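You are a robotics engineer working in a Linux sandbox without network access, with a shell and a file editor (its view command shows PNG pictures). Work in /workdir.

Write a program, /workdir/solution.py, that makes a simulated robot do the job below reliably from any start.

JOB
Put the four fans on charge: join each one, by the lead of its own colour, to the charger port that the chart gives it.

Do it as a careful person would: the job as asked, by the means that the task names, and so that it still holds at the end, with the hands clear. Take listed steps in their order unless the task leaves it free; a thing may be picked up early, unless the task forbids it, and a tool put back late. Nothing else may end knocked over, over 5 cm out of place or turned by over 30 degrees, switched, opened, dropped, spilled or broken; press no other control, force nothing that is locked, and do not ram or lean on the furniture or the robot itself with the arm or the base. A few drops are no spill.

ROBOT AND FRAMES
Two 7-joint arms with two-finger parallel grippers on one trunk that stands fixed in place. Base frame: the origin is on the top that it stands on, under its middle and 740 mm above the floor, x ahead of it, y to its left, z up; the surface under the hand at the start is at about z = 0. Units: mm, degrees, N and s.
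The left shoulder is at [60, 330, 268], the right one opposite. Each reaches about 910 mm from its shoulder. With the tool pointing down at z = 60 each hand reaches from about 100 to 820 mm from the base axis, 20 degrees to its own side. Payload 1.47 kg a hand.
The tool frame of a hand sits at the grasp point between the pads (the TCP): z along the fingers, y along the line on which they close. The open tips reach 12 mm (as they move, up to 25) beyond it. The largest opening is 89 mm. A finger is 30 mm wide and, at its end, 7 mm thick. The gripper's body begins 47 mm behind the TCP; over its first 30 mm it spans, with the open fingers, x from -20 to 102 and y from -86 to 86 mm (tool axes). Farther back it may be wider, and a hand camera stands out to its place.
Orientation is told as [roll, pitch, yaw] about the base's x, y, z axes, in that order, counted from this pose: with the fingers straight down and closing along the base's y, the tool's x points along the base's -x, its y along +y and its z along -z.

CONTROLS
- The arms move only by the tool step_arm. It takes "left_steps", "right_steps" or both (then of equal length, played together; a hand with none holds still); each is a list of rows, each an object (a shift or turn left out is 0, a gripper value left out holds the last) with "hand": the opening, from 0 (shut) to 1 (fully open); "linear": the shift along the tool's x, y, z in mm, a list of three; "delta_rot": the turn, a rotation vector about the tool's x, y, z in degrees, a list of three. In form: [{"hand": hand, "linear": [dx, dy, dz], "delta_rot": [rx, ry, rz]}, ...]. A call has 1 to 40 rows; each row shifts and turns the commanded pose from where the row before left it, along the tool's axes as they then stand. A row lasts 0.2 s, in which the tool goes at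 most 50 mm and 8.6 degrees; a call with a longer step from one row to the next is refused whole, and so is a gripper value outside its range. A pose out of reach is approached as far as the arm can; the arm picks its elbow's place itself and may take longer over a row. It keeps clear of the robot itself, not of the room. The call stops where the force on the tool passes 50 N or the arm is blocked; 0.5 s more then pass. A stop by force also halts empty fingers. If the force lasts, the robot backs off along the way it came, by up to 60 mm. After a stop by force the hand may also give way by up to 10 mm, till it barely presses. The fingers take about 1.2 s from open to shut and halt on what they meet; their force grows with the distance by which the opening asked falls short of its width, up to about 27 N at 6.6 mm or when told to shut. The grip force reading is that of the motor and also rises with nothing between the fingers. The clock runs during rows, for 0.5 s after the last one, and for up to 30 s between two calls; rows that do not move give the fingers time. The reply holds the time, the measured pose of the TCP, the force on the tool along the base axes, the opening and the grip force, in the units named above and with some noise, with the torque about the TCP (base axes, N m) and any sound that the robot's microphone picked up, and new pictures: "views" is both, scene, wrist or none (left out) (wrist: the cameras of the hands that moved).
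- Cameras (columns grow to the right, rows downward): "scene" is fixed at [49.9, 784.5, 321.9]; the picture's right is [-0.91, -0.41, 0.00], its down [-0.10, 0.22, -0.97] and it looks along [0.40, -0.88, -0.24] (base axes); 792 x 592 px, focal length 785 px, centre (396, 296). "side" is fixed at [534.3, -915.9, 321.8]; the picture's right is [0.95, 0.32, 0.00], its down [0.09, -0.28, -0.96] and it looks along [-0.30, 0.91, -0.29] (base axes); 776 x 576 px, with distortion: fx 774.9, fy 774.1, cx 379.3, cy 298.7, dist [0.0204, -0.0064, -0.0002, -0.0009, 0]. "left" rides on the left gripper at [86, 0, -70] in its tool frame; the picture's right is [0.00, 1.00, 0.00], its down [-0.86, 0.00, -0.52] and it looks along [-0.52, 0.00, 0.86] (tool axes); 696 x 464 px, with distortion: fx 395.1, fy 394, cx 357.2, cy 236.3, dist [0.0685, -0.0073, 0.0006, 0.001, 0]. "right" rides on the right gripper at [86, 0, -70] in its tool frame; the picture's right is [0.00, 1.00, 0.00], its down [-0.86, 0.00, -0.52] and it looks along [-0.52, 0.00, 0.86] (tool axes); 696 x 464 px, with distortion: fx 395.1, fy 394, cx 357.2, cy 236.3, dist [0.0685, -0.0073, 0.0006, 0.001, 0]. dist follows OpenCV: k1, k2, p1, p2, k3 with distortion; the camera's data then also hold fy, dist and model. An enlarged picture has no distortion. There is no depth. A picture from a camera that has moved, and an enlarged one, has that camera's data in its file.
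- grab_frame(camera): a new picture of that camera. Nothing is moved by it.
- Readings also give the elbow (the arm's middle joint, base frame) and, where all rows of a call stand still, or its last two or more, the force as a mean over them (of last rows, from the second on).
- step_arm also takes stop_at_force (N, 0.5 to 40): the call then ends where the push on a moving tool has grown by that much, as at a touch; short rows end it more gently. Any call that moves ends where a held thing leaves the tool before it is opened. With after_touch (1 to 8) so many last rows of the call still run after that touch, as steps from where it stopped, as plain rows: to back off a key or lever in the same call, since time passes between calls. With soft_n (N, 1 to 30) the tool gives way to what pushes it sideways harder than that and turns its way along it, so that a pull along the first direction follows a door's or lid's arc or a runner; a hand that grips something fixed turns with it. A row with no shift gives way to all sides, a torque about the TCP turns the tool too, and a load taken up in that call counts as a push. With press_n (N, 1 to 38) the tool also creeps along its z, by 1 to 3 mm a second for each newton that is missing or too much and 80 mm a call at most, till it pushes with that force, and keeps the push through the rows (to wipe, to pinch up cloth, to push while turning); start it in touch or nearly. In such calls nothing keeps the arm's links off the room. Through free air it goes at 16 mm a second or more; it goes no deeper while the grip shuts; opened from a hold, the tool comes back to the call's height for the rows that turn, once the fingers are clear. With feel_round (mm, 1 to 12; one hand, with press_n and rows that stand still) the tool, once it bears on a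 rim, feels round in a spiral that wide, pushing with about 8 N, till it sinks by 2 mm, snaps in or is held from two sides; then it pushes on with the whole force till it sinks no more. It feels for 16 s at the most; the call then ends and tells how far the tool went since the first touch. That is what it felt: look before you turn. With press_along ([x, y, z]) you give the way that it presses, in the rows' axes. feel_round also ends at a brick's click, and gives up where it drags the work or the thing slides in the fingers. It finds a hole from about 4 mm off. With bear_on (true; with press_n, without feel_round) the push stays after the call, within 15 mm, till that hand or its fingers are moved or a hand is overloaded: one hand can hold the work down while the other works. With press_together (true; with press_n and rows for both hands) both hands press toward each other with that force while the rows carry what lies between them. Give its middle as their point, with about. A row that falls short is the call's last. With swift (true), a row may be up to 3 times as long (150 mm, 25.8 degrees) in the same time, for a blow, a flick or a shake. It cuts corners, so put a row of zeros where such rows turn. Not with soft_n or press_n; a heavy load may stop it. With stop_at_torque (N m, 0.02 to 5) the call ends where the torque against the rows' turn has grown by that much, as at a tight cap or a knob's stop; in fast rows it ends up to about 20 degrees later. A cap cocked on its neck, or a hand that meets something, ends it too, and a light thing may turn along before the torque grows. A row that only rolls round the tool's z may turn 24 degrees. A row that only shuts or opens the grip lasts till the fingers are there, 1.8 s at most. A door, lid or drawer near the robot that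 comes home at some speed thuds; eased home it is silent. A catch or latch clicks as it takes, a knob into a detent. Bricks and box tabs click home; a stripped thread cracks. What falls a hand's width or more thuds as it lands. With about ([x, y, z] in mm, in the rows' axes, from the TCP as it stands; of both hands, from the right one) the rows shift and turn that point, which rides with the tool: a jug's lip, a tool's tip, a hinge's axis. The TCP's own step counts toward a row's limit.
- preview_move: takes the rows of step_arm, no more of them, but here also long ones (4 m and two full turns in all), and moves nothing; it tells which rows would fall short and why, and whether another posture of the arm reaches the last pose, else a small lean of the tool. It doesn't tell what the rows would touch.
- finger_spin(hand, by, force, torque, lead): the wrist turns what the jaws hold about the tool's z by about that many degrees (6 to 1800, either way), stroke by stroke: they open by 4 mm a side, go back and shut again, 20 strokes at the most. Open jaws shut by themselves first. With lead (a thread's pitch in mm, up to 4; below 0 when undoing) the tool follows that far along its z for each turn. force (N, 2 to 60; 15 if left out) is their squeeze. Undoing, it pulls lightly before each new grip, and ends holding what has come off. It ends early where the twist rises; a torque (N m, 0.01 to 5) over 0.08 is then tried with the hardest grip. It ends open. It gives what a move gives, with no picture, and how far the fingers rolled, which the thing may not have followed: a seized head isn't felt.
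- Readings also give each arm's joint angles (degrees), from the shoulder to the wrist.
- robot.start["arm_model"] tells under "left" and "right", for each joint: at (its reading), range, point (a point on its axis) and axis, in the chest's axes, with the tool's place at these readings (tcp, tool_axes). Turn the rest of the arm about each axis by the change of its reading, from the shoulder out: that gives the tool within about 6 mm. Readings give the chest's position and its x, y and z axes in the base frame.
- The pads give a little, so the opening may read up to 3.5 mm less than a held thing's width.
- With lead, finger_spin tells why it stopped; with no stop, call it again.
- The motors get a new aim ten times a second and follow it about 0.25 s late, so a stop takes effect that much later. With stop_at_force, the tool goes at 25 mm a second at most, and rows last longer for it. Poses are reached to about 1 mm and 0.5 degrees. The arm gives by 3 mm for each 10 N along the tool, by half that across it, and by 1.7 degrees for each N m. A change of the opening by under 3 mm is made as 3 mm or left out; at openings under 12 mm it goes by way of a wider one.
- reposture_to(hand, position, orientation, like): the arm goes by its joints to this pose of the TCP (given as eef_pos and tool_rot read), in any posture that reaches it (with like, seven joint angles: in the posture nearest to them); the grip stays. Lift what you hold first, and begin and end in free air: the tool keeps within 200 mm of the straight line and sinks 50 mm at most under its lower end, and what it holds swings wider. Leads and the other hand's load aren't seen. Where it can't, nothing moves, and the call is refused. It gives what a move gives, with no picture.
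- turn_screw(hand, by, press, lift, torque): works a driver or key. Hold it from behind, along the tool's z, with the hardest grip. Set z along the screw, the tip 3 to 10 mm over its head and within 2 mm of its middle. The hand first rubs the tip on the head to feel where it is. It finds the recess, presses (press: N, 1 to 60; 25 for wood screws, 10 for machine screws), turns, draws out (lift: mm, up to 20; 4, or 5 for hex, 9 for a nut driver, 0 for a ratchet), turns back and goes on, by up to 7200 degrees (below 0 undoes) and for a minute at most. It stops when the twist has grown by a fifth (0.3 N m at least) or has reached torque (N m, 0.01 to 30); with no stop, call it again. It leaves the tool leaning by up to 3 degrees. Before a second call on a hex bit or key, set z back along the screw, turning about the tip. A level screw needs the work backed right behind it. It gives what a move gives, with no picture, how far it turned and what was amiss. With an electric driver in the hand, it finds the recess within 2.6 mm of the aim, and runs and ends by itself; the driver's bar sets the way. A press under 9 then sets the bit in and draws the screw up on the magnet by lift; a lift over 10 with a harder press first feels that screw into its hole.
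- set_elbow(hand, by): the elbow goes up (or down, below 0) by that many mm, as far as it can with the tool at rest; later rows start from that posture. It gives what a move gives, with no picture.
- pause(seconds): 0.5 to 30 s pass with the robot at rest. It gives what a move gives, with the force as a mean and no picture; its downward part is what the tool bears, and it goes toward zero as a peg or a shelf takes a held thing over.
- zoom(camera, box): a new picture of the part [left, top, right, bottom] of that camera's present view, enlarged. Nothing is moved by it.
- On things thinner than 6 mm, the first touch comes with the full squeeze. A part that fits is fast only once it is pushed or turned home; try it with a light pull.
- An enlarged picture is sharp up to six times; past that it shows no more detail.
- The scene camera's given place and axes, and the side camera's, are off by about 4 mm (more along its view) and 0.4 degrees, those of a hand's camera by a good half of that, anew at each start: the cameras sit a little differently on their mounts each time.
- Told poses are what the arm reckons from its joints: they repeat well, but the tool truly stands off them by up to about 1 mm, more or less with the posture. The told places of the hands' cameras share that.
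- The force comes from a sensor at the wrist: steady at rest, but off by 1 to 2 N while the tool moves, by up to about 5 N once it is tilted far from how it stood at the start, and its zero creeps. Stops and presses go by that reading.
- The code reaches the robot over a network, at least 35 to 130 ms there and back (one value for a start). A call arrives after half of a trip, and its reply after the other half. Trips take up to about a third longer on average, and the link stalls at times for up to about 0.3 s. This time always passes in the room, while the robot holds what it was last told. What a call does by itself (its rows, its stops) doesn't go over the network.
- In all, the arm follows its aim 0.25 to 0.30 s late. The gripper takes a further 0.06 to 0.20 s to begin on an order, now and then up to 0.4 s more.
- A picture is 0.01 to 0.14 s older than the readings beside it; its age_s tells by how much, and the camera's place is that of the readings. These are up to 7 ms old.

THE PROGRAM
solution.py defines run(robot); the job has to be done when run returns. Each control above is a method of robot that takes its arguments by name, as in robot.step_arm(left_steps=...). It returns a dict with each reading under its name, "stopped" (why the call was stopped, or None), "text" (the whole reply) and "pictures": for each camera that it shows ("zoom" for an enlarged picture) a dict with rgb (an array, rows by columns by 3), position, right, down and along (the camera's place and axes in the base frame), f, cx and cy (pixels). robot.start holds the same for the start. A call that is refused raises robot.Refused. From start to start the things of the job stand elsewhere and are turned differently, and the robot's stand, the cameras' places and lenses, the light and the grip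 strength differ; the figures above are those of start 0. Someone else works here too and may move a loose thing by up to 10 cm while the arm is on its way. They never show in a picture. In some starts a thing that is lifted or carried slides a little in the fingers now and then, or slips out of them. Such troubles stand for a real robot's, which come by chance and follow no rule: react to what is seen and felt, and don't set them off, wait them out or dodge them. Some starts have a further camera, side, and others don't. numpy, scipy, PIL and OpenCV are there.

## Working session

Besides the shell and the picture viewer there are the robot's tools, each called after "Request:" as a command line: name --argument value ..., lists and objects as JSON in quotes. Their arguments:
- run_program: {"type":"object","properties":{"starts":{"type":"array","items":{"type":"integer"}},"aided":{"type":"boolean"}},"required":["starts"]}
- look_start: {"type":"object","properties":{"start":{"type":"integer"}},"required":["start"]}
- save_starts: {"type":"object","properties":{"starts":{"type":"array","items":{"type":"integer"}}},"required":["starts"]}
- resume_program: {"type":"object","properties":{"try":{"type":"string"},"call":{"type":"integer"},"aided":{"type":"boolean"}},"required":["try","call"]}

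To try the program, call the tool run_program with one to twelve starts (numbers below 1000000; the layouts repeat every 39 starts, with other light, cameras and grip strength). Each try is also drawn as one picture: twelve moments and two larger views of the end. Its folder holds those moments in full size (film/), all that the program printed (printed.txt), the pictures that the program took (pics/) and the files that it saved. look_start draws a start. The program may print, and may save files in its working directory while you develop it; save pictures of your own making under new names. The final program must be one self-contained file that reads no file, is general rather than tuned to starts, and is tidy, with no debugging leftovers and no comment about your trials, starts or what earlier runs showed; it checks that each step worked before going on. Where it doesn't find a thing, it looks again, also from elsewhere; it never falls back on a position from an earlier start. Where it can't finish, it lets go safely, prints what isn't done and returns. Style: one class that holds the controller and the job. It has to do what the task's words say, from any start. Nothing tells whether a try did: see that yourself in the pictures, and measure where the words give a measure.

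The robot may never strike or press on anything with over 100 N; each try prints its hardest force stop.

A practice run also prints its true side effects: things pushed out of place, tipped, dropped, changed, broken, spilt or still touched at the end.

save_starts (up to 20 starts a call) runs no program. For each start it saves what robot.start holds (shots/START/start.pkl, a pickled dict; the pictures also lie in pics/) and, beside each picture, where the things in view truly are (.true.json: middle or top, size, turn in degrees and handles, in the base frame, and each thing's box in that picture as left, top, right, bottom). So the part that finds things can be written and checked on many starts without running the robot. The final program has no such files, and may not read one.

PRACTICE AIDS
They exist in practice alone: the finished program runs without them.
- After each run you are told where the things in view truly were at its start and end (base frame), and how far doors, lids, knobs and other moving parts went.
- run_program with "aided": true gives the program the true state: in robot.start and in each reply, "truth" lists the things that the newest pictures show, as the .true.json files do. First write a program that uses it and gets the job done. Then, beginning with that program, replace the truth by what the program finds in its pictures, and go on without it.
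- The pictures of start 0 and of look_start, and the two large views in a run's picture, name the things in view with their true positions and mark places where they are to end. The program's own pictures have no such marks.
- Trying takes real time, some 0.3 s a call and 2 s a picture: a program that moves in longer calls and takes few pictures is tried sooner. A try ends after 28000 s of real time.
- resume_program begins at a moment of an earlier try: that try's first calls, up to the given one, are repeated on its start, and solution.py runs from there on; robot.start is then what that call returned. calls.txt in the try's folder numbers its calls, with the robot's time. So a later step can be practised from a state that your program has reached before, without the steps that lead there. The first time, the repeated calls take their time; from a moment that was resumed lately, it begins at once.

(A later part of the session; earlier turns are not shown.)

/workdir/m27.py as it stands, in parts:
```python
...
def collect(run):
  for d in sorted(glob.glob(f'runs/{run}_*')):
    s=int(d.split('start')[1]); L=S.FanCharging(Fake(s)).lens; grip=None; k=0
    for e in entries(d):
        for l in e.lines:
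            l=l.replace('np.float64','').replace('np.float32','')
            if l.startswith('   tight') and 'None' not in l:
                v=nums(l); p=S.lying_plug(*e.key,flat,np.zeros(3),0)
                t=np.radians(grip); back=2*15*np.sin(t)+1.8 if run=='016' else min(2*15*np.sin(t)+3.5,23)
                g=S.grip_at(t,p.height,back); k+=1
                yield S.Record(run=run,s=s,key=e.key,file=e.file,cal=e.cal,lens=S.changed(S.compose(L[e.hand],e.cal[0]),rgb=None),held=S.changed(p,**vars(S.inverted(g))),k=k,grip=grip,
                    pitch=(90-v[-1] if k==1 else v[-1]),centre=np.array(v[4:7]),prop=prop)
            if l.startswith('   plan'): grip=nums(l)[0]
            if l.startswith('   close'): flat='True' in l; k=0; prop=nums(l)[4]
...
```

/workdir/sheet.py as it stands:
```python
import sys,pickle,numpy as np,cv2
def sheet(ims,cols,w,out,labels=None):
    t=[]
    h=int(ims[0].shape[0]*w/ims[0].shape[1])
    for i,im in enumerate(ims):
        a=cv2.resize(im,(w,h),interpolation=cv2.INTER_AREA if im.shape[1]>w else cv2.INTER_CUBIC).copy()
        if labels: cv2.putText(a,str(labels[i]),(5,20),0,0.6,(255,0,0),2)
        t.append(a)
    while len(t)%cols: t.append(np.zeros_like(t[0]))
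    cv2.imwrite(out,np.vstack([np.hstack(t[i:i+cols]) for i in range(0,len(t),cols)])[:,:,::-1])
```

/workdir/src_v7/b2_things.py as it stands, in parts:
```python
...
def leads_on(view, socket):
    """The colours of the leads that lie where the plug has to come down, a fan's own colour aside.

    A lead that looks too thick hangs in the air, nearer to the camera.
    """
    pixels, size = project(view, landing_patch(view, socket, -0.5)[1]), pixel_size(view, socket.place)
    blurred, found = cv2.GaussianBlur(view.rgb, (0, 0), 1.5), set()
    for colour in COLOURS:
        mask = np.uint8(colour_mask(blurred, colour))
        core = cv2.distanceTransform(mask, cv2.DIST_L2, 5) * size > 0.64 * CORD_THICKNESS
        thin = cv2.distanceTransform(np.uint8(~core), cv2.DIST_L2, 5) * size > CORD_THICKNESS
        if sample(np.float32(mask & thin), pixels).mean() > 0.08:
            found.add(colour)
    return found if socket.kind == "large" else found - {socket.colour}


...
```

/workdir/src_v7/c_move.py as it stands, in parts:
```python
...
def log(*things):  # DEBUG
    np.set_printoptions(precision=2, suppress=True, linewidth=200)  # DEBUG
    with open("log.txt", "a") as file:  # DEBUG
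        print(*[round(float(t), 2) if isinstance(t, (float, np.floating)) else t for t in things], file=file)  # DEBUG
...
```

View /workdir/runs/032_start146/film.png

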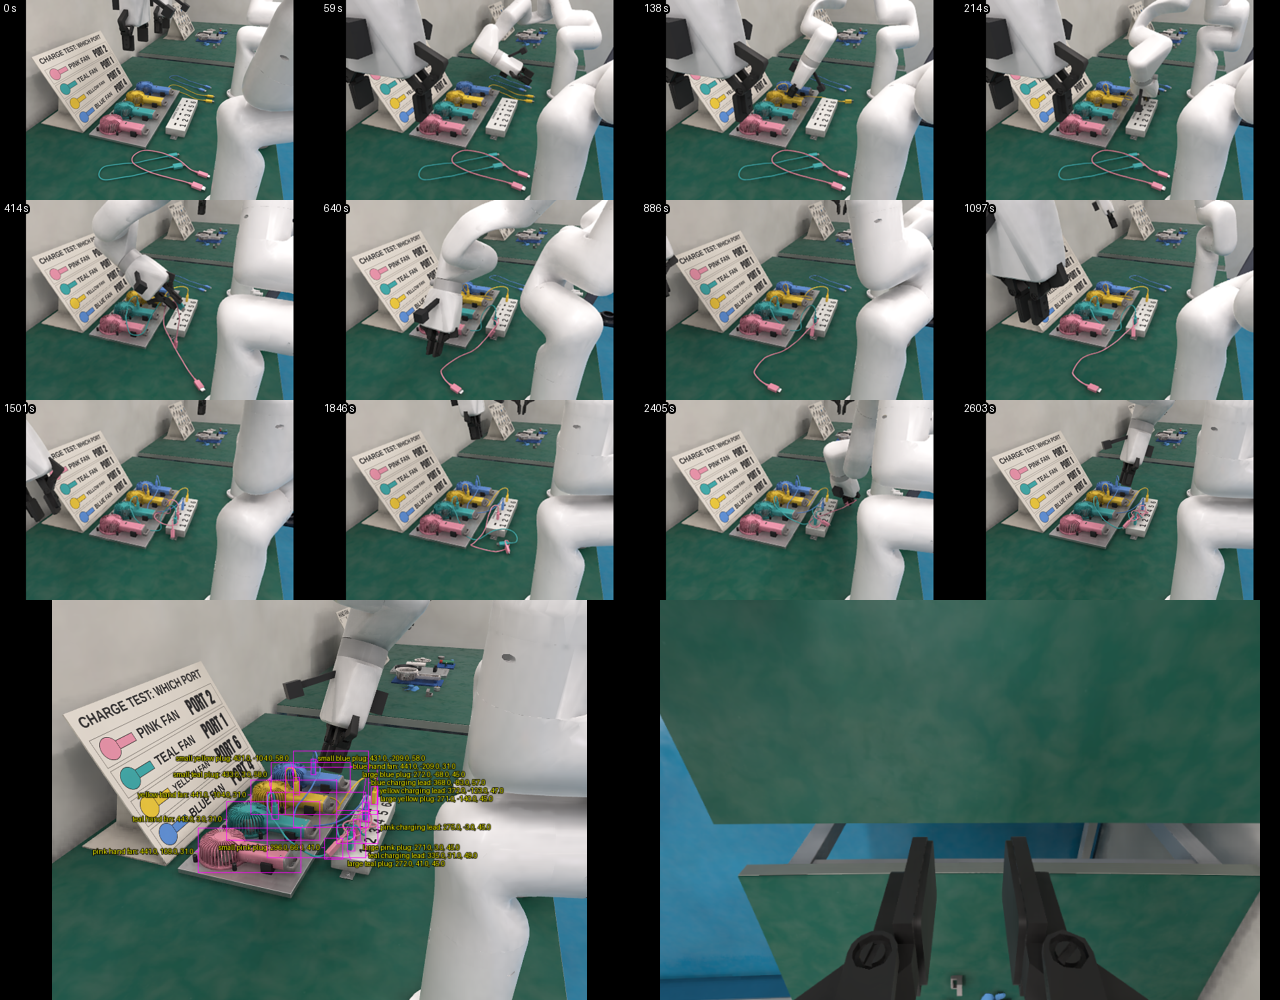

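```bash
cd /workdir && grep -v "pic \|feed\|  at \|  # .*stopped in row\|   push \|slot\|lying\|stereo" runs/032_start146/log.txt | sed 's/np.float64//g;s/array//g;s/  */ /g' | cut -c1-230 | sed -n "/^order/p;/== ('teal', 'small')/,/== ('pink', 'large')/p" | head -120; ls runs/032_start146/film
```

```text
order ['yellow', 'teal', 'pink', 'blue']
== ('teal', 'small') 163 226.5 28.83
 seen teal small True [227.56 166.29 4.48] -146.42 [0.79 0.46 0.51]
 seen teal large True [201.3 206.8 4.49] -146.97 [0.48 0.84 0.55]
 plan left 27.0 1.34 [ 102. -62. -103. 142. -14. 75. -116.] [139. -38. -78. 132. -72. 66. -81.]
 close small True [229.14 166.6 4.5 ] -147.34 -0.0 0.88
 touch [0.32 0.42 2.09] [-0.7 -0.5 3.9]
 shut [0.52 0.52 3.29] [-0.1 -1.3 2. ] 13.2
 tight [-0.12 -0.56 -0.02] 0.69 (([-16.26, 1.83, 0.52]), 90)
 socket [432.57 4.1 42.91] False
 tight [ 0.34 0.24 -0.01] 0.53 (([-15.35, 1.28, 1.35]), 4)
 own set() False
 pushed [0. 0.] False -0.53 0.18 8.2 -0.71 [0.48 0.15 9.39] 0.2
 pushed [0. 1.2] False -0.79 0.12 8.7 -0.91 [-1.82 1.15 7.79] 0.0
 # 259 step_arm ['heard: snap'] None
 pushed [ 0. -1.2] True 0.01 1.72 14.5 -7.61 [ 0.58 0.55 -0.81] 0.8
 depth -0.58 {'left': (-0.3469455321037241), 'right': (0.17386929138827112)}
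== ('teal', 'large') 264 364.1 39.24
 seen teal large True [207.78 211.49 4.48] 163.54 [0.58 0.61]
 seen teal large True [206.35 210.6 4.47] 163.37 [0.68 0.59]
 plan left 32.0 1.36 [ 97. 52. -75. 128. 34. 108. 149.] [ 71. 5. -32. 122. 22. 81. 29.]
 close large True [207.49 209.92 4.49] 162.2 -3.55 0.67
 touch [ 0.41 -0.28 -2.14] [-0.9 -1.2 1.6]
 shut [ 0.31 -0.38 -0.84] [-1.3 -1. 1.5] 16.8
 tight [ 0.87 -0.13 -0.03] 0.49 (([-15.27, -0.05, -0.69]), 90)
 socket [270.5 40.06 29.61] False
 tight [-0.07 0.11 -0.02] 0.6 (([-14.75, -0.56, 0.78]), 4)
 own set() False
 # 326 step_arm ['heard: snap'] None
 pushed [ 0. -0.35] True -0.67 1.71 14.5 -8.81 [-0.33 0.32 0.29] -0.3
 depth -0.33 {'left': (-0.3382665962247432), 'right': (0.17386929138827112)}
== ('pink', 'small') 331 459.2 50.46
 seen pink large True [199.54 214.83 4.49] 113.42 [0.63 0.97 0.55]
 seen pink large True [201.83 216.15 4.52] 113.67 [0.63 1. 0.6 ]
 seen pink large True [199.17 214.68 4.52] 115.12 [0.49 0.79 0.47]
 seen pink small False [214.62 76.05 6.5 ] -101.51 [0.3 0.37 0.56]
 seen pink large True [202.22 215.41 4.51] 114.01 [0.56 0.97 0.33]
 seen pink large True [200.17 215.3 4.51] 112.75 [0.56 1. 0.36]
 awkward it was not found
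 pieces 2932 [214.71 75.9 3.5 ] [(([235., 91., 8.]), 31, 173), (([220., 104., 5.]), 31, -104), (([214., 50., 18.]), 32, 84), (([224., 112., 16.]), 42, -96), (([210., 35., 11.]), 43, 86), (([223., 122., 6.]), 48, -96), (([251., 92.
 plan left 60.0 0.72 [-12. -24. 76. 146. 6. 65. 139.] False
 touch [ 0.06 -0.5 -4.45] [-0.7 0.2 -0.1]
 shut [-0.24 -0.4 -4.55] [-1.1 0.1 -0.5] 1.9
 spots 0.0 [2.24 1.38]
 lay [329.28 261. 4.5 ] -140.0 [366.4 292.15 51.3 ] True True
 laid [ 2. 2.55 -0.6 ] [-1.6 -0.7 -0.8]
SETBACK ('pink', 'small') it was not found
== ('pink', 'small') 423 639.5 98.38
 seen pink large True [282.48 334.46 4.51] 162.18 [0.58 0.78 0.61]
 seen pink large True [282.71 335.87 4.51] 159.98 [0.57 0.97 0.55]
 seen pink large True [282.85 333.82 4.52] 160.81 [0.64 0.75 0.65]
 seen pink large True [283.68 335.88 4.51] 160.5 [0.54 0.9 0.47]
 seen pink large True [283.09 333.09 4.51] 161.55 [0.41 0.79 0.49]
 seen pink large True [285.98 336.12 4.54] 160.73 [0.6 1. 0.59]
 seen pink large True [283.37 335.68 4.52] 160.96 [0.46 0.82 0.42]
 seen pink large True [281.76 334.94 4.51] 160.18 [0.58 0.99 0.46]
 seen pink large True [283.66 336.55 4.52] 159.95 [0.61 0.97 0.55]
 awkward it was not found
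 pieces 2590 [352.19 250.38 3.5 ] [(([361., 276., 9.]), 30, -93), (([343., 220., 6.]), 30, 60), (([358., 290., 8.]), 43, -68), (([336., 208., 7.]), 46, 56), (([350., 302., 7.]), 58, -44), (([327., 197., 8.]), 60, 50), (([339., 311
 plan left 60.0 0.3 [ 50. -13. -44. 151. 22. 55. -132.] False
 touch [-0.02 0.21 -6.39] [-0.4 -1.2 1.6]
 shut [ 0.68 0.41 -5.89] [-1. -1.5 1.6] 1.6
 spots 0.0 [1.99]
 lay [416. 270. 4.5] 180.0 [461.52 270. 51.3 ] True True
 laid [-74.72 -34.5 0.6 ] [-1.1 -1.9 1.1]
SETBACK ('pink', 'small') it was not found
== ('pink', 'small') 534 831.5 148.39
 seen pink large True [289.05 332.29 4.51] 171.7 [0.55 0.95 0.51]
 seen pink large True [289.3 333.44 4.52] 171.4 [0.61 0.99 0.46]
 seen pink large True [289.24 332.45 4.52] 170.99 [0.58 0.71 0.59]
 seen pink large True [291.83 334.52 4.52] 170.84 [0.55 0.88 0.53]
 seen pink large True [289.35 332.15 4.51] 171.85 [0.58 0.87 0.52]
 seen pink large True [291.76 333.08 4.53] 170.58 [0.61 0.85 0.6 ]
 seen pink large True [288.42 332.49 4.52] 170.44 [0.57 1. 0.53]
 seen pink large True [289.84 333.89 4.52] 170.54 [0.6 0.75 0.61]
 awkward it was not found
 pieces 1953 [385.64 269.66 3.5 ] [(([379., 239., 5.]), 32, 80), (([375., 300., 9.]), 32, -57), (([374., 226., 5.]), 45, 60), (([363., 311., 8.]), 46, -35), (([351., 318., 7.]), 60, -25), (([365., 213., 6.]), 63, 49), (([355., 203
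 plan left 60.0 0.28 [ 64. -12. -29. 153. -47. 53. 131.] False
 touch [ 0.56 -0.81 -3.66] [-1.4 -0.6 -0.4]
 shut [ 0.56 -0.71 -3.76] [-1.5 -0.5 -0.8] 1.9
 spots 0.0 [1.99]
 lay [416. 270. 4.5] 180.0 [461.09 270. 51.1 ] True True
 laid [-69.19 -40.1 0.9 ] [-1.4 -1.1 -1.1]
SETBACK ('pink', 'small') it was not found
== ('pink', 'small') 637 995.1 181.98
 seen pink large True [289.63 333.03 4.51] 173.68 [0.55 0.84 0.51]
 seen pink large True [289.8 332.23 4.52] 171.99 [0.58 0.74 0.36]
 seen pink large True [290.96 333.55 4.52] 172.2 [0.52 0.85 0.5 ]
 seen pink large True [290.52 331.18 4.51] 172.7 [0.54 0.85 0.47]
 seen pink large True [293.21 334.09 4.53] 171.96 [0.61 1. 0.59]
 seen pink large True [288.92 332.8 4.51] 171.59 [0.58 1. 0.51]
 seen pink large True [289.73 333.98 4.52] 171.45 [0.61 0.8 0.62]
 awkward it was not found
 pieces 2038 [389.16 270.29 3.5 ] [(([381., 295., 6.]), 27, -77), (([385., 242., 5.]), 28, 83), (([374., 308., 9.]), 42, -44), (([380., 228., 5.]), 44, 59), (([363., 316., 9.]), 55, -28), (([371., 216., 6.]), 59, 48), (([350., 322
 plan left 60.0 0.2 [ 65. 5. -51. 134. -11. 69. 156.] False
 touch [ 0.88 -0.78 -8.44] [-1.6 -1.3 0.3]
 shut [ 0.78 -0.68 -8.44] [-1.7 -1. 0. ] 1.9
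 spots 0.0 [1.99]
 lay [416. 270. 4.5] 180.0 [457.99 270. 51.6 ] True True
 laid [0.51 0.1 0.5 ] [-1.7 -1.5 -0.2]
SETBACK ('pink', 'small') it was not found
== ('pink', 'large') 738 1161.7 219.91
00_0s.png
01_59s.png
02_138s.png
03_214s.png
04_414s.png
05_640s.png
06_886s.png
07_1097s.png
08_1501s.png
09_1846s.png
10_2405s.png
11_2603s.png
```

```bash
cd /workdir && python - <<'EOF'
import glob,cv2,re
from sheet import sheet
d='runs/032_start146'
fs=[f for f in sorted(glob.glob(d+'/pics/*.png'),key=lambda f:int(f.split('/')[-1].split('_')[0])) if not f.split('/')[-1].startswith('000')]
L=open(d+'/log.txt').read().split('\n'); k=0; key=''; out=[]
for i,l in enumerate(L):
    if l.startswith('=='): key=''.join(x[0] for x in re.findall(r"'(\w+)'",l))+l.split()[-2]
    if l.startswith('      pic'):
        out.append((fs[k],key)); k+=1
sel=[]
for want in ('ts','tl3','ps4'):
    c=[o for o in out if o[1].startswith(want) and 'zoom' not in o[0]]
    sel+=c[:2]
sheet([cv2.imread(f)[:,:,::-1] for f,_ in sel],2,696,'v/o.png',[t for f,t in sel])
EOF
```

```text
(no output)
```

View /workdir/v/o.png

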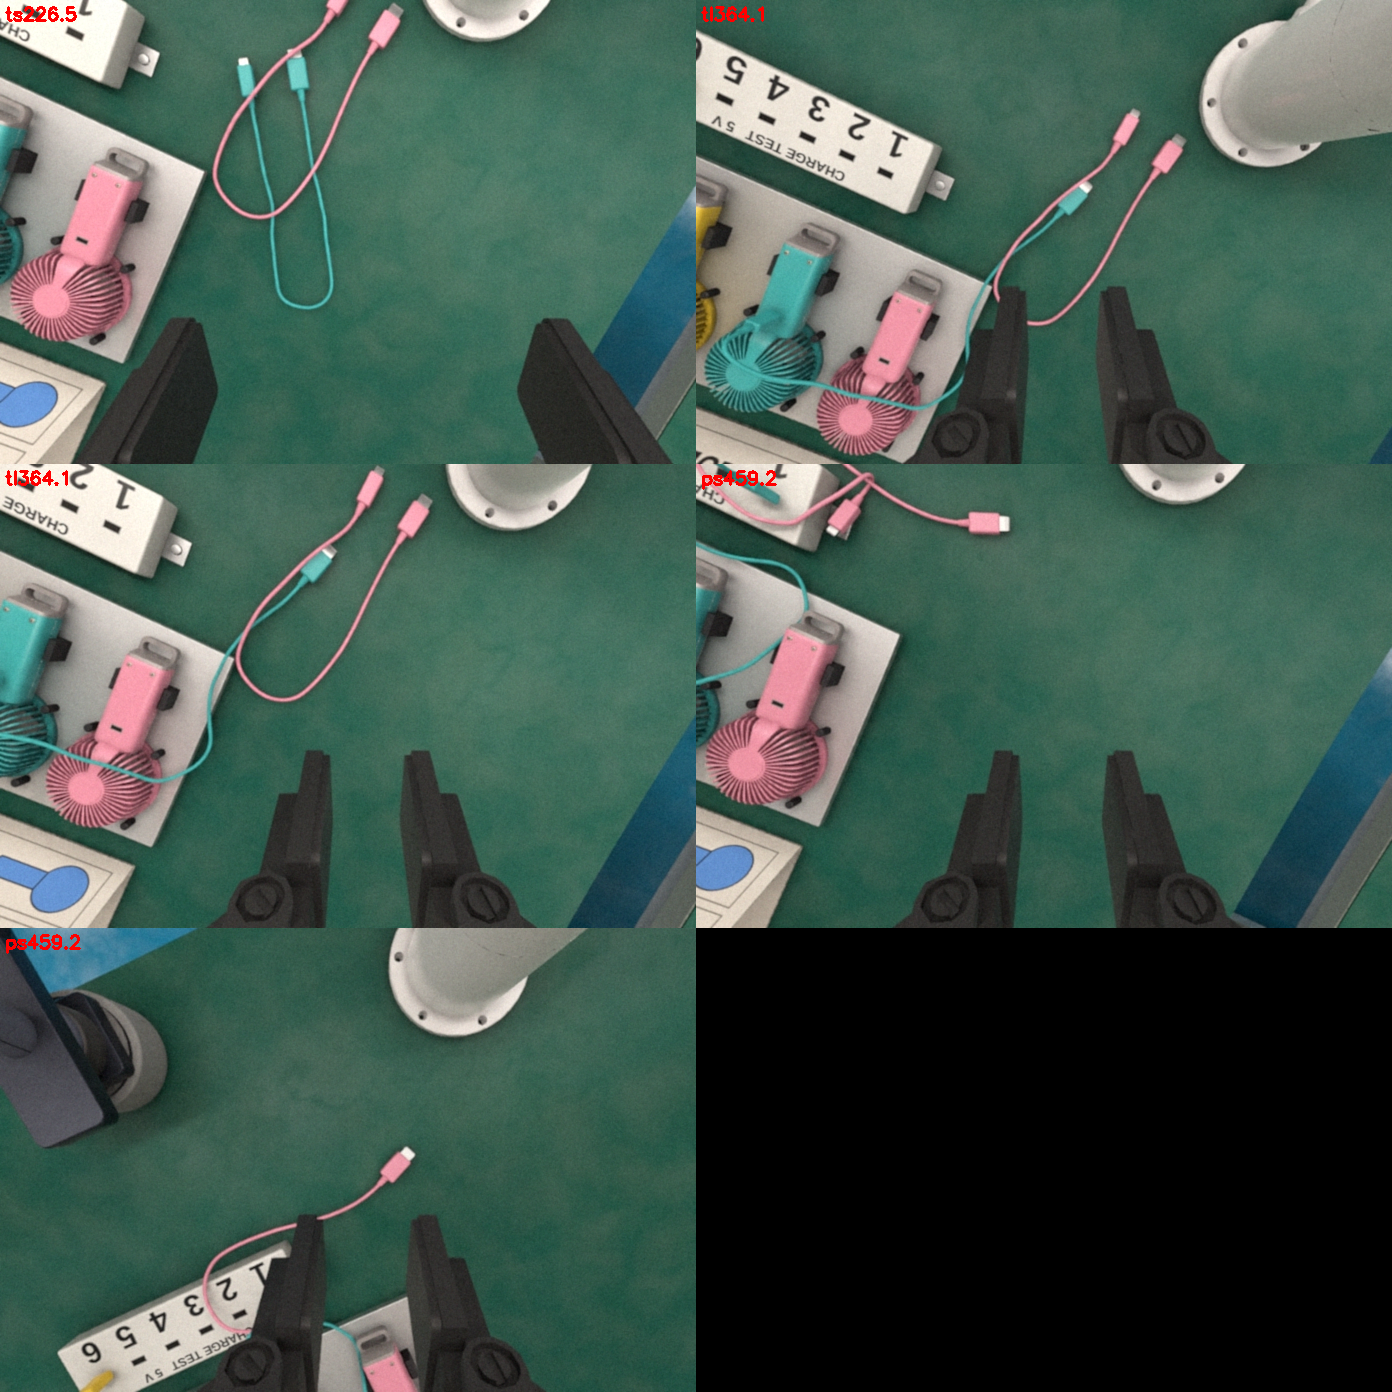

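```bash
cd /workdir && f() { grep -v "pic \|  at \|  # .*stopped in row\|   push \|slot\|lying\|stereo\|seen\|refused\|short\|astray\|plan\|round" $1 | sed 's/np.float64//g;s/np.float32//g;s/array//g;s/  */ /g' | cut -c1-150; }; f runs/032_start140/log.txt | sed -n "/== ('blue', 'small') .* 1328/,/== ('blue', 'large/p" | tail -45; echo ------; f runs/032_start289/log.txt | grep -v feed | sed -n "/== ('yellow', 'small') .* 82[78]/,\$p" | head -150
```

```text
 aside [-49.8 49.19 -0. ]
 own set() False
 feed 2.0 [-1.29 -0.27 10.16] [-0.2 -0.1 0. ] 
 feed 2.0 [-1.29 -0.37 8.16] [-0.1 0.2 -0.1] 
 feed 1.0 [-1.39 -0.37 7.06] [ 0. 0.1 -0.1] 
 feed 1.0 [-1.39 -0.57 5.96] [0. 0.1 0. ] 
 feed 1.0 [-1.39 -0.47 5.66] [ 0.3 -0.2 2.6] 
 feed 1.0 [-1.19 -0.47 5.76] [-0.3 -1.6 6.1] 
 feed 1.0 [-1.19 -0.37 5.76] [-1.1 -2.5 8.4] 
 feed -2.52 [-1.09 -0.57 5.76] [0.3 0.6 3.2] 
 feed -2.0 [-1.29 -0.67 7.56] [ 0.1 0.2 -0.1] 
 pushed [0. 0.72] False -0.77 -0.03 8.4 -0.74 [-1.29 -0.67 7.56] -0.1
 feed 1.0 [-1.89 -0.07 7.36] [-0.1 0.1 -0.4] 
 feed 1.0 [-1.79 -0.17 6.16] [-0.2 0.3 -0.3] 
 feed 1.0 [-1.79 -0.17 5.66] [-0.2 0.1 1.7] 
 feed 1.0 [-1.79 -0.17 5.66] [-0.4 -0.2 3. ] 
 feed 1.0 [-1.99 -0.27 5.76] [-1. -1.2 5.6] 
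 feed 1.0 [-2.09 -0.17 5.76] [-1.7 -2.2 8.2] 
 feed -2.46 [-2.39 -0.67 5.76] [ 0.1 -0.3 3.5] 
 feed -2.0 [-2.29 -0.67 6.36] [-0.1 0.2 0. ] 
 feed -2.0 [-2.19 -0.57 8.96] [-0.3 0.1 -0.1] 
 pushed [0. 1.92] False -0.84 -0.1 8.2 -0.74 [-2.19 -0.57 8.96] -0.1
 feed 1.0 [0.31 0.03 7.46] [-0.1 0. 0.1] 
 feed 1.0 [0.11 0.03 6.66] [0. 0.6 1.2] 
 feed 1.0 [0.31 0.03 6.16] [-0.2 0.1 2.6] 
 feed 1.0 [0.31 0.23 5.16] [-0.4 -0.4 3.8] 
 feed 1.0 [0.21 0.43 4.86] [-0.7 -0.9 5.4] 
 feed 1.0 [0.11 0.23 4.66] [0.4 0.2 6.5] 
 feed 1.0 [0.11 0.23 4.66] [0.5 0.3 6.4] 
 feed 1.0 [0.21 0.53 4.16] [-1.8 -1.4 10. ] 
 feed 1.0 [0.11 0.43 3.16] [-0.5 -0.5 9.8] 
 feed 1.0 [0.11 0.53 2.96] [-0.9 -1.1 11.2] 
 feed 1.0 [-0.09 0.73 2.36] [-1.3 -1.6 13.1] 
 feed 1.0 [-0.09 0.63 2.26] [-1.5 -1.1 14. ] 
 feed 1.0 [0.31 0.83 1.46] [-1.7 -0.8 13.9] 
 feed 1.0 [0.21 0.53 1.06] [ 0. 0.8 13.7] 
 # 1012 step_arm ['heard: snap'] None
 feed 1.0 [-0.29 0.63 -0.14] [-0.8 -0.6 14.9] SNAP
 feed -4.0 [-0.09 0.43 1.46] [1.4 1.1 9.3] 
 feed -2.79 [-0.29 -0.07 1.66] [1.1 2.2 3.9] 
 feed -1.17 [-0.29 -0.27 1.76] [0.2 1.7 2.6] 
 feed -1.0 [-0.29 -0.57 1.86] [0.4 2.5 0.3] 
 pushed [ 0. -0.48] True -0.12 1.79 14.9 -6.64 [-0.29 -0.57 1.86] 0.3
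 depth 0.28 {'left': (-0.9592121313901771), 'right': (0.45711839352278594)}
== ('blue', 'large') 1019 1557.2 231.18
------
== ('yellow', 'small') 473 828.2 135.19
 close small True [ -26.38 -226.8 4.5 ] -148.94 -0.07 1.0
 touch [ 0.63 0.06 -0.86] [0.1 0.8 2. ]
 shut [ 0.63 -0.24 0.54] [-0.2 0.4 1. ] 12.8
 tight [-0.3 0.1 -0.02] 0.68 (([-16.67, 0.27, 0.66]), 90)
 socket [ 284.08 -102.47 42.73] False
 tight [-0.11 0.13 -0.01] 0.71 (([-16.44, 0.15, -0.53]), 1)
 own set() False
 pushed [0. 0.] False -0.88 0.1 8.4 -0.98 [ 0.03 -0.41 9.52] -0.1
 pushed [0. 1.2] False -1.08 0.15 8.5 -1.28 [ 1.33 -0.41 8.72] -0.2
 # 581 step_arm ['heard: snap'] None
 pushed [ 0. -1.2] True -0.72 1.75 13.8 -7.68 [-2.67 -0.51 -1.08] 0.3
 depth -2.67 {'left': (-0.9702815981066565), 'right': (-1.2)}
== ('yellow', 'large') 586 1026.0 151.73
 awkward no hand can take it where it lies
 close large True [ -46.09 -163.04 4.5 ] 160.07 -0.0 0.93
 touch [ 0.3 0.11 -0.65] [0.2 0.7 2.4]
 shut [ 0.4 -0.09 0.35] [0.4 0.5 1.7] 16.8
 spots 0.0 []
 spots 0.0 []
 carried [137.7 150.1 102.3]
 spots 0.0 [9. 9. 7.62 inf 9. 2.39]
 lay [213. 197.88 4.5 ] -120.0 [216.3 203.59 52.5 ] True True
 laid [-14. -10.49 -2. ] [ 0.6 -0.9 1.3]
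SETBACK ('yellow', 'large') no hand can take it where it lies
== ('yellow', 'large') 624 1127.7 195.94
 awkward no hand can take it where it lies
 close large True [204.61 180.53 4.5 ] -70.64 0.0 1.0
 touch [ 1.29 -1.14 -0.65] [-0.1 -0.4 1.4]
 shut [ 0.69 -0.94 0.55] [ 0.1 -0.5 0.7] 17.2
 spots 0.0 [9. 9.]
 lay [217.57 196.21 4.5 ] -100.0 [218.42 201.03 52.6 ] True True
 laid [-0.32 -0.53 1.1 ] [-1. -2.9 0.4]
SETBACK ('yellow', 'large') no hand can take it where it lies
== ('yellow', 'large') 658 1192.2 210.88
 awkward no hand can take it where it lies
 close large True [217.61 184.74 4.5 ] -79.77 0.0 1.0
 touch [ 0.56 0.4 -0.85] [ 0.1 -0.3 0.8]
 shut [0.46 0.3 0.55] [-0.1 -0.4 0.8] 17.2
 spots 0.0 [9. 9.]
 lay [144. 150. 4.5] 0.0 [137.69 150. 53. ] True True
 laid [ 0.21 -0.8 0.3 ] [ 0.1 -0.2 0.7]
SETBACK ('yellow', 'large') no hand can take it where it lies
== ('yellow', 'large') 690 1245.3 222.82
 awkward no hand can take it where it lies
 close large True [136.76 159.88 4.5 ] -45.75 0.0 1.0
 touch [-0.24 -0.31 1.85] [-0.1 0.3 2.4]
 shut [-0.14 -0.21 2.95] [0.3 0. 0.7] 17.2
 spots 0.0 [9. 9. 9. 9.]
 lay [217.57 196.21 4.5 ] -100.0 [218.6 202.07 55.5 ] True True
 laid [ 0.5 -0.97 -0.2 ] [-1.5 -1.7 0.5]
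SETBACK ('yellow', 'large') no hand can take it where it lies
== ('blue', 'small') 720 1299.9 234.79
 close small True [ 203.98 -448.41 4.5 ] 156.81 0.0 1.0
 touch [ 0.31 -0.23 -0.97] [0.6 1. 1.9]
 shut [ 0.61 -0.13 0.93] [1.5 1.7 3.9] 12.8
 tight [-0.15 -0.04 0. ] 0.68 (([-16.3 , -0.24, -0.06]), 90)
 socket [ 283.79 -208.59 42.54] False
 tight [-0.03 -0.17 0.01] 0.66 (([-16.46, 0.12, 0.09]), 0)
 stir stopped [12. 0.05 -0. ] [ 5.59 -6.24 0.93]
 own set() False
 # 787 step_arm ['heard: snap'] None
 pushed [ 0. -1.2] True -0.59 1.18 17.2 -7.57 [-2.31 0.06 -0.77] 0.3
 depth -2.32 {'left': (-0.9702815981066565), 'right': (-1.8704301242983061)}
== ('blue', 'large') 792 1400.5 239.85
 close large True [ 212.48 -405.11 4.5 ] -104.17 0.0 1.0
 touch [ 0.28 -0.04 -1.21] [0. 1.4 2.3]
 shut [ 0.08 -0.04 0.09] [0. 1.2 1.4] 16.8
 tight [ 0.03 -0.1 -0.02] 0.74 (([-14.87, 1.06, -0.31]), 90)
 socket [123.25 -67.33 29.94] False
 tight [-0.07 0.29 0.01] 0.67 (([-14.94, -0.42, -0.02]), 0)
 own set() False
 # 850 step_arm ['heard: snap'] None
 pushed [ 0. -1.87] True -0.96 1.76 14.6 -8.48 [-2.13 -0.36 0.62] -0.5
 depth -2.13 {'left': (-0.9702815981066565), 'right': (-2.0268086645740926)}
== ('yellow', 'large') 855 1489.7 245.33
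 awkward no hand can take it where it lies
 close large True [215.58 180.52 4.5 ] -68.25 -0.0 0.95
 touch [ 0.78 -0.31 2.25] [0.2 0.3 2. ]
 shut [0.58 0.49 2.15] [-0.4 0. 0.7] 0.0
 pieces 1913 [215.58 180.52 4.5 ] [(([201., 203., 12.]), 23, -41), (([188., 204., 4.]), 30, 52), (([181., 188., 5.]), 37, 73), (([178., 173., 8.]), 52
 touch [ 0.06 -0.66 0.21] [ 0.1 -0.4 1.2]
 shut [-0.04 -0.56 0.11] [-0.3 0.1 0.7] 1.9
 spots 0.0 []
 spots 0.0 []
SETBACK ('yellow', 'large') no hand can take it where it lies
== ('yellow', 'large') 914 1601.6 273.64
 awkward no hand can take it where it lies
 close large True [211.43 176.41 10.97] -70.98 13.5 1.0
 close large True [211.74 176.17 10.76] -71.08 13.04 0.94
 touch [ 0.63 -0.22 -4.46] [-0.3 -0.1 0.9]
 shut [ 0.33 -0.12 -2.96] [-0.1 -0.5 0.6] 17.2
 spots 0.0 [2.05]
 lay [213. 197.88 4.5 ] -120.0 [213.46 198.67 52.2 ] True True
 laid [ 1.04 -1.17 0.3 ] [-1.2 -2.7 1.4]
SETBACK ('yellow', 'large') no hand can take it where it lies
== ('yellow', 'large') 956 1673.9 288.74
 awkward no hand can take it where it lies
 close large True [222.38 190.1 4.5 ] -71.38 -0.0 1.0
 touch [ 0.23 -0.17 2.15] [-0.7 -0.3 2.3]
 shut [ 0.23 -0.07 2.95] [-0.6 0.3 3.7] 0.0
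 pieces 1498 [222.38 190.1 4.5 ] [(([210., 209., 3.]), 24, -42), (([196., 211., 5.]), 37, 49), (([187., 199., 5.]), 50, 67), (([188., 190., 16.]), 62,
 touch [ 0.48 -1.42 -4.22] [-0.6 -0.4 1.7]
 shut [ 0.68 -0.52 -4.42] [ 0. -0.3 0.6] 1.9
 spots 0.0 []
 spots 0.0 []
 carried [ 244. -395.7 99.7]
 spots 0.0 []
SETBACK ('yellow', 'large') no hand can take it where it lies
== ('yellow', 'large') 1017 1793.3 318.2
 close large True [ 199.18 -386.44 4.5 ] 138.15 0.0 1.0
 touch [-0.24 -0.12 -0.91] [1.4 0.5 2.6]
 shut [-0.34 -0.02 0.09] [1.3 0.7 2. ] 17.2
 tight [-0.02 -0.03 -0.04] 0.73 (([-14.4 , 0.16, 0.25]), 90)
 socket [ 123.33 -139.4 29.97] False
 tight [-0.22 -0.13 0.01] 0.48 (([-15. , -0.6 , -0.12]), 1)
 own set() False
 # 1081 step_arm ['heard: snap'] None
 pushed [ 0. -2.03] True -1.25 1.87 12.9 -8.6 [-1.39 -0.46 0.6 ] 0.7
 depth -1.39 {'left': (-0.9702815981066565), 'right': (-1.6464433502518234)}
 inspect ('blue', 'large') None
 inspect ('blue', 'small') None
 inspect ('pink', 'large') None
 inspect ('pink', 'small') None
 inspect ('teal', 'large') ((0.08393866), (0.5434782608695652))
 inspect ('teal', 'small') None
 inspect ('yellow', 'large') None
 inspect ('yellow', 'small') None
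 inspect ('blue', 'large') None
 inspect ('blue', 'small') None
 inspect ('pink', 'large') None
 inspect ('pink', 'small') None
 inspect ('teal', 'large') None
 inspect ('teal', 'small') None
 inspect ('yellow', 'large') None
 inspect ('yellow', 'small') None
```

```bash
cd /workdir && python - <<'EOF'
import glob,cv2
from sheet import sheet
ims=[];ts=[]
for s in (289,211,140):
    fs=sorted(glob.glob(f'runs/032_start{s}/pics/*.png'),key=lambda f:int(f.split('/')[-1].split('_')[0]))
    L=[l for l in open(f'runs/032_start{s}/log.txt') if 'inspect' in l]
    n=len(L)
    print(s,n,[l.strip()[8:70] for l in L[-16:]])
    for f in fs[-18:]:
        ims.append(cv2.imread(f)[:,:,::-1]); ts.append(f'{s} '+f.split('/')[-1][:8])
sheet(ims[:36],6,260,'v/o.png',ts[:36])
EOF
```

```text
289 16 ["('blue', 'large') None", "('blue', 'small') None", "('pink', 'large') None", "('pink', 'small') None", "('teal', 'large') (np.float32(0.08393866), np.float64(0.543478", "('teal', 'small') None", "('yellow', 'large') None", "('yellow', 'small') None", "('blue', 'large') None", "('blue', 'small') None", "('pink', 'large') None", "('pink', 'small') None", "('teal', 'large') None", "('teal', 'small') None", "('yellow', 'large') None", "('yellow', 'small') None"]
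211 16 ["('blue', 'large') (np.float32(0.19142544), np.float64(0.597826", "('blue', 'small') None", "('pink', 'large') None", "('pink', 'small') None", "('teal', 'large') None", "('teal', 'small') None", "('yellow', 'large') None", "('yellow', 'small') None", "('blue', 'large') None", "('blue', 'small') None", "('pink', 'large') None", "('pink', 'small') None", "('teal', 'large') None", "('teal', 'small') None", "('yellow', 'large') None", "('yellow', 'small') None"]
140 16 ["('blue', 'large') None", "('blue', 'small') None", "('pink', 'large') None", "('pink', 'small') None", "('teal', 'large') None", "('teal', 'small') None", "('yellow', 'large') None", "('yellow', 'small') None", "('blue', 'large') None", "('blue', 'small') None", "('pink', 'large') None", "('pink', 'small') None", "('teal', 'large') None", "('teal', 'small') None", "('yellow', 'large') None", "('yellow', 'small') None"]
```

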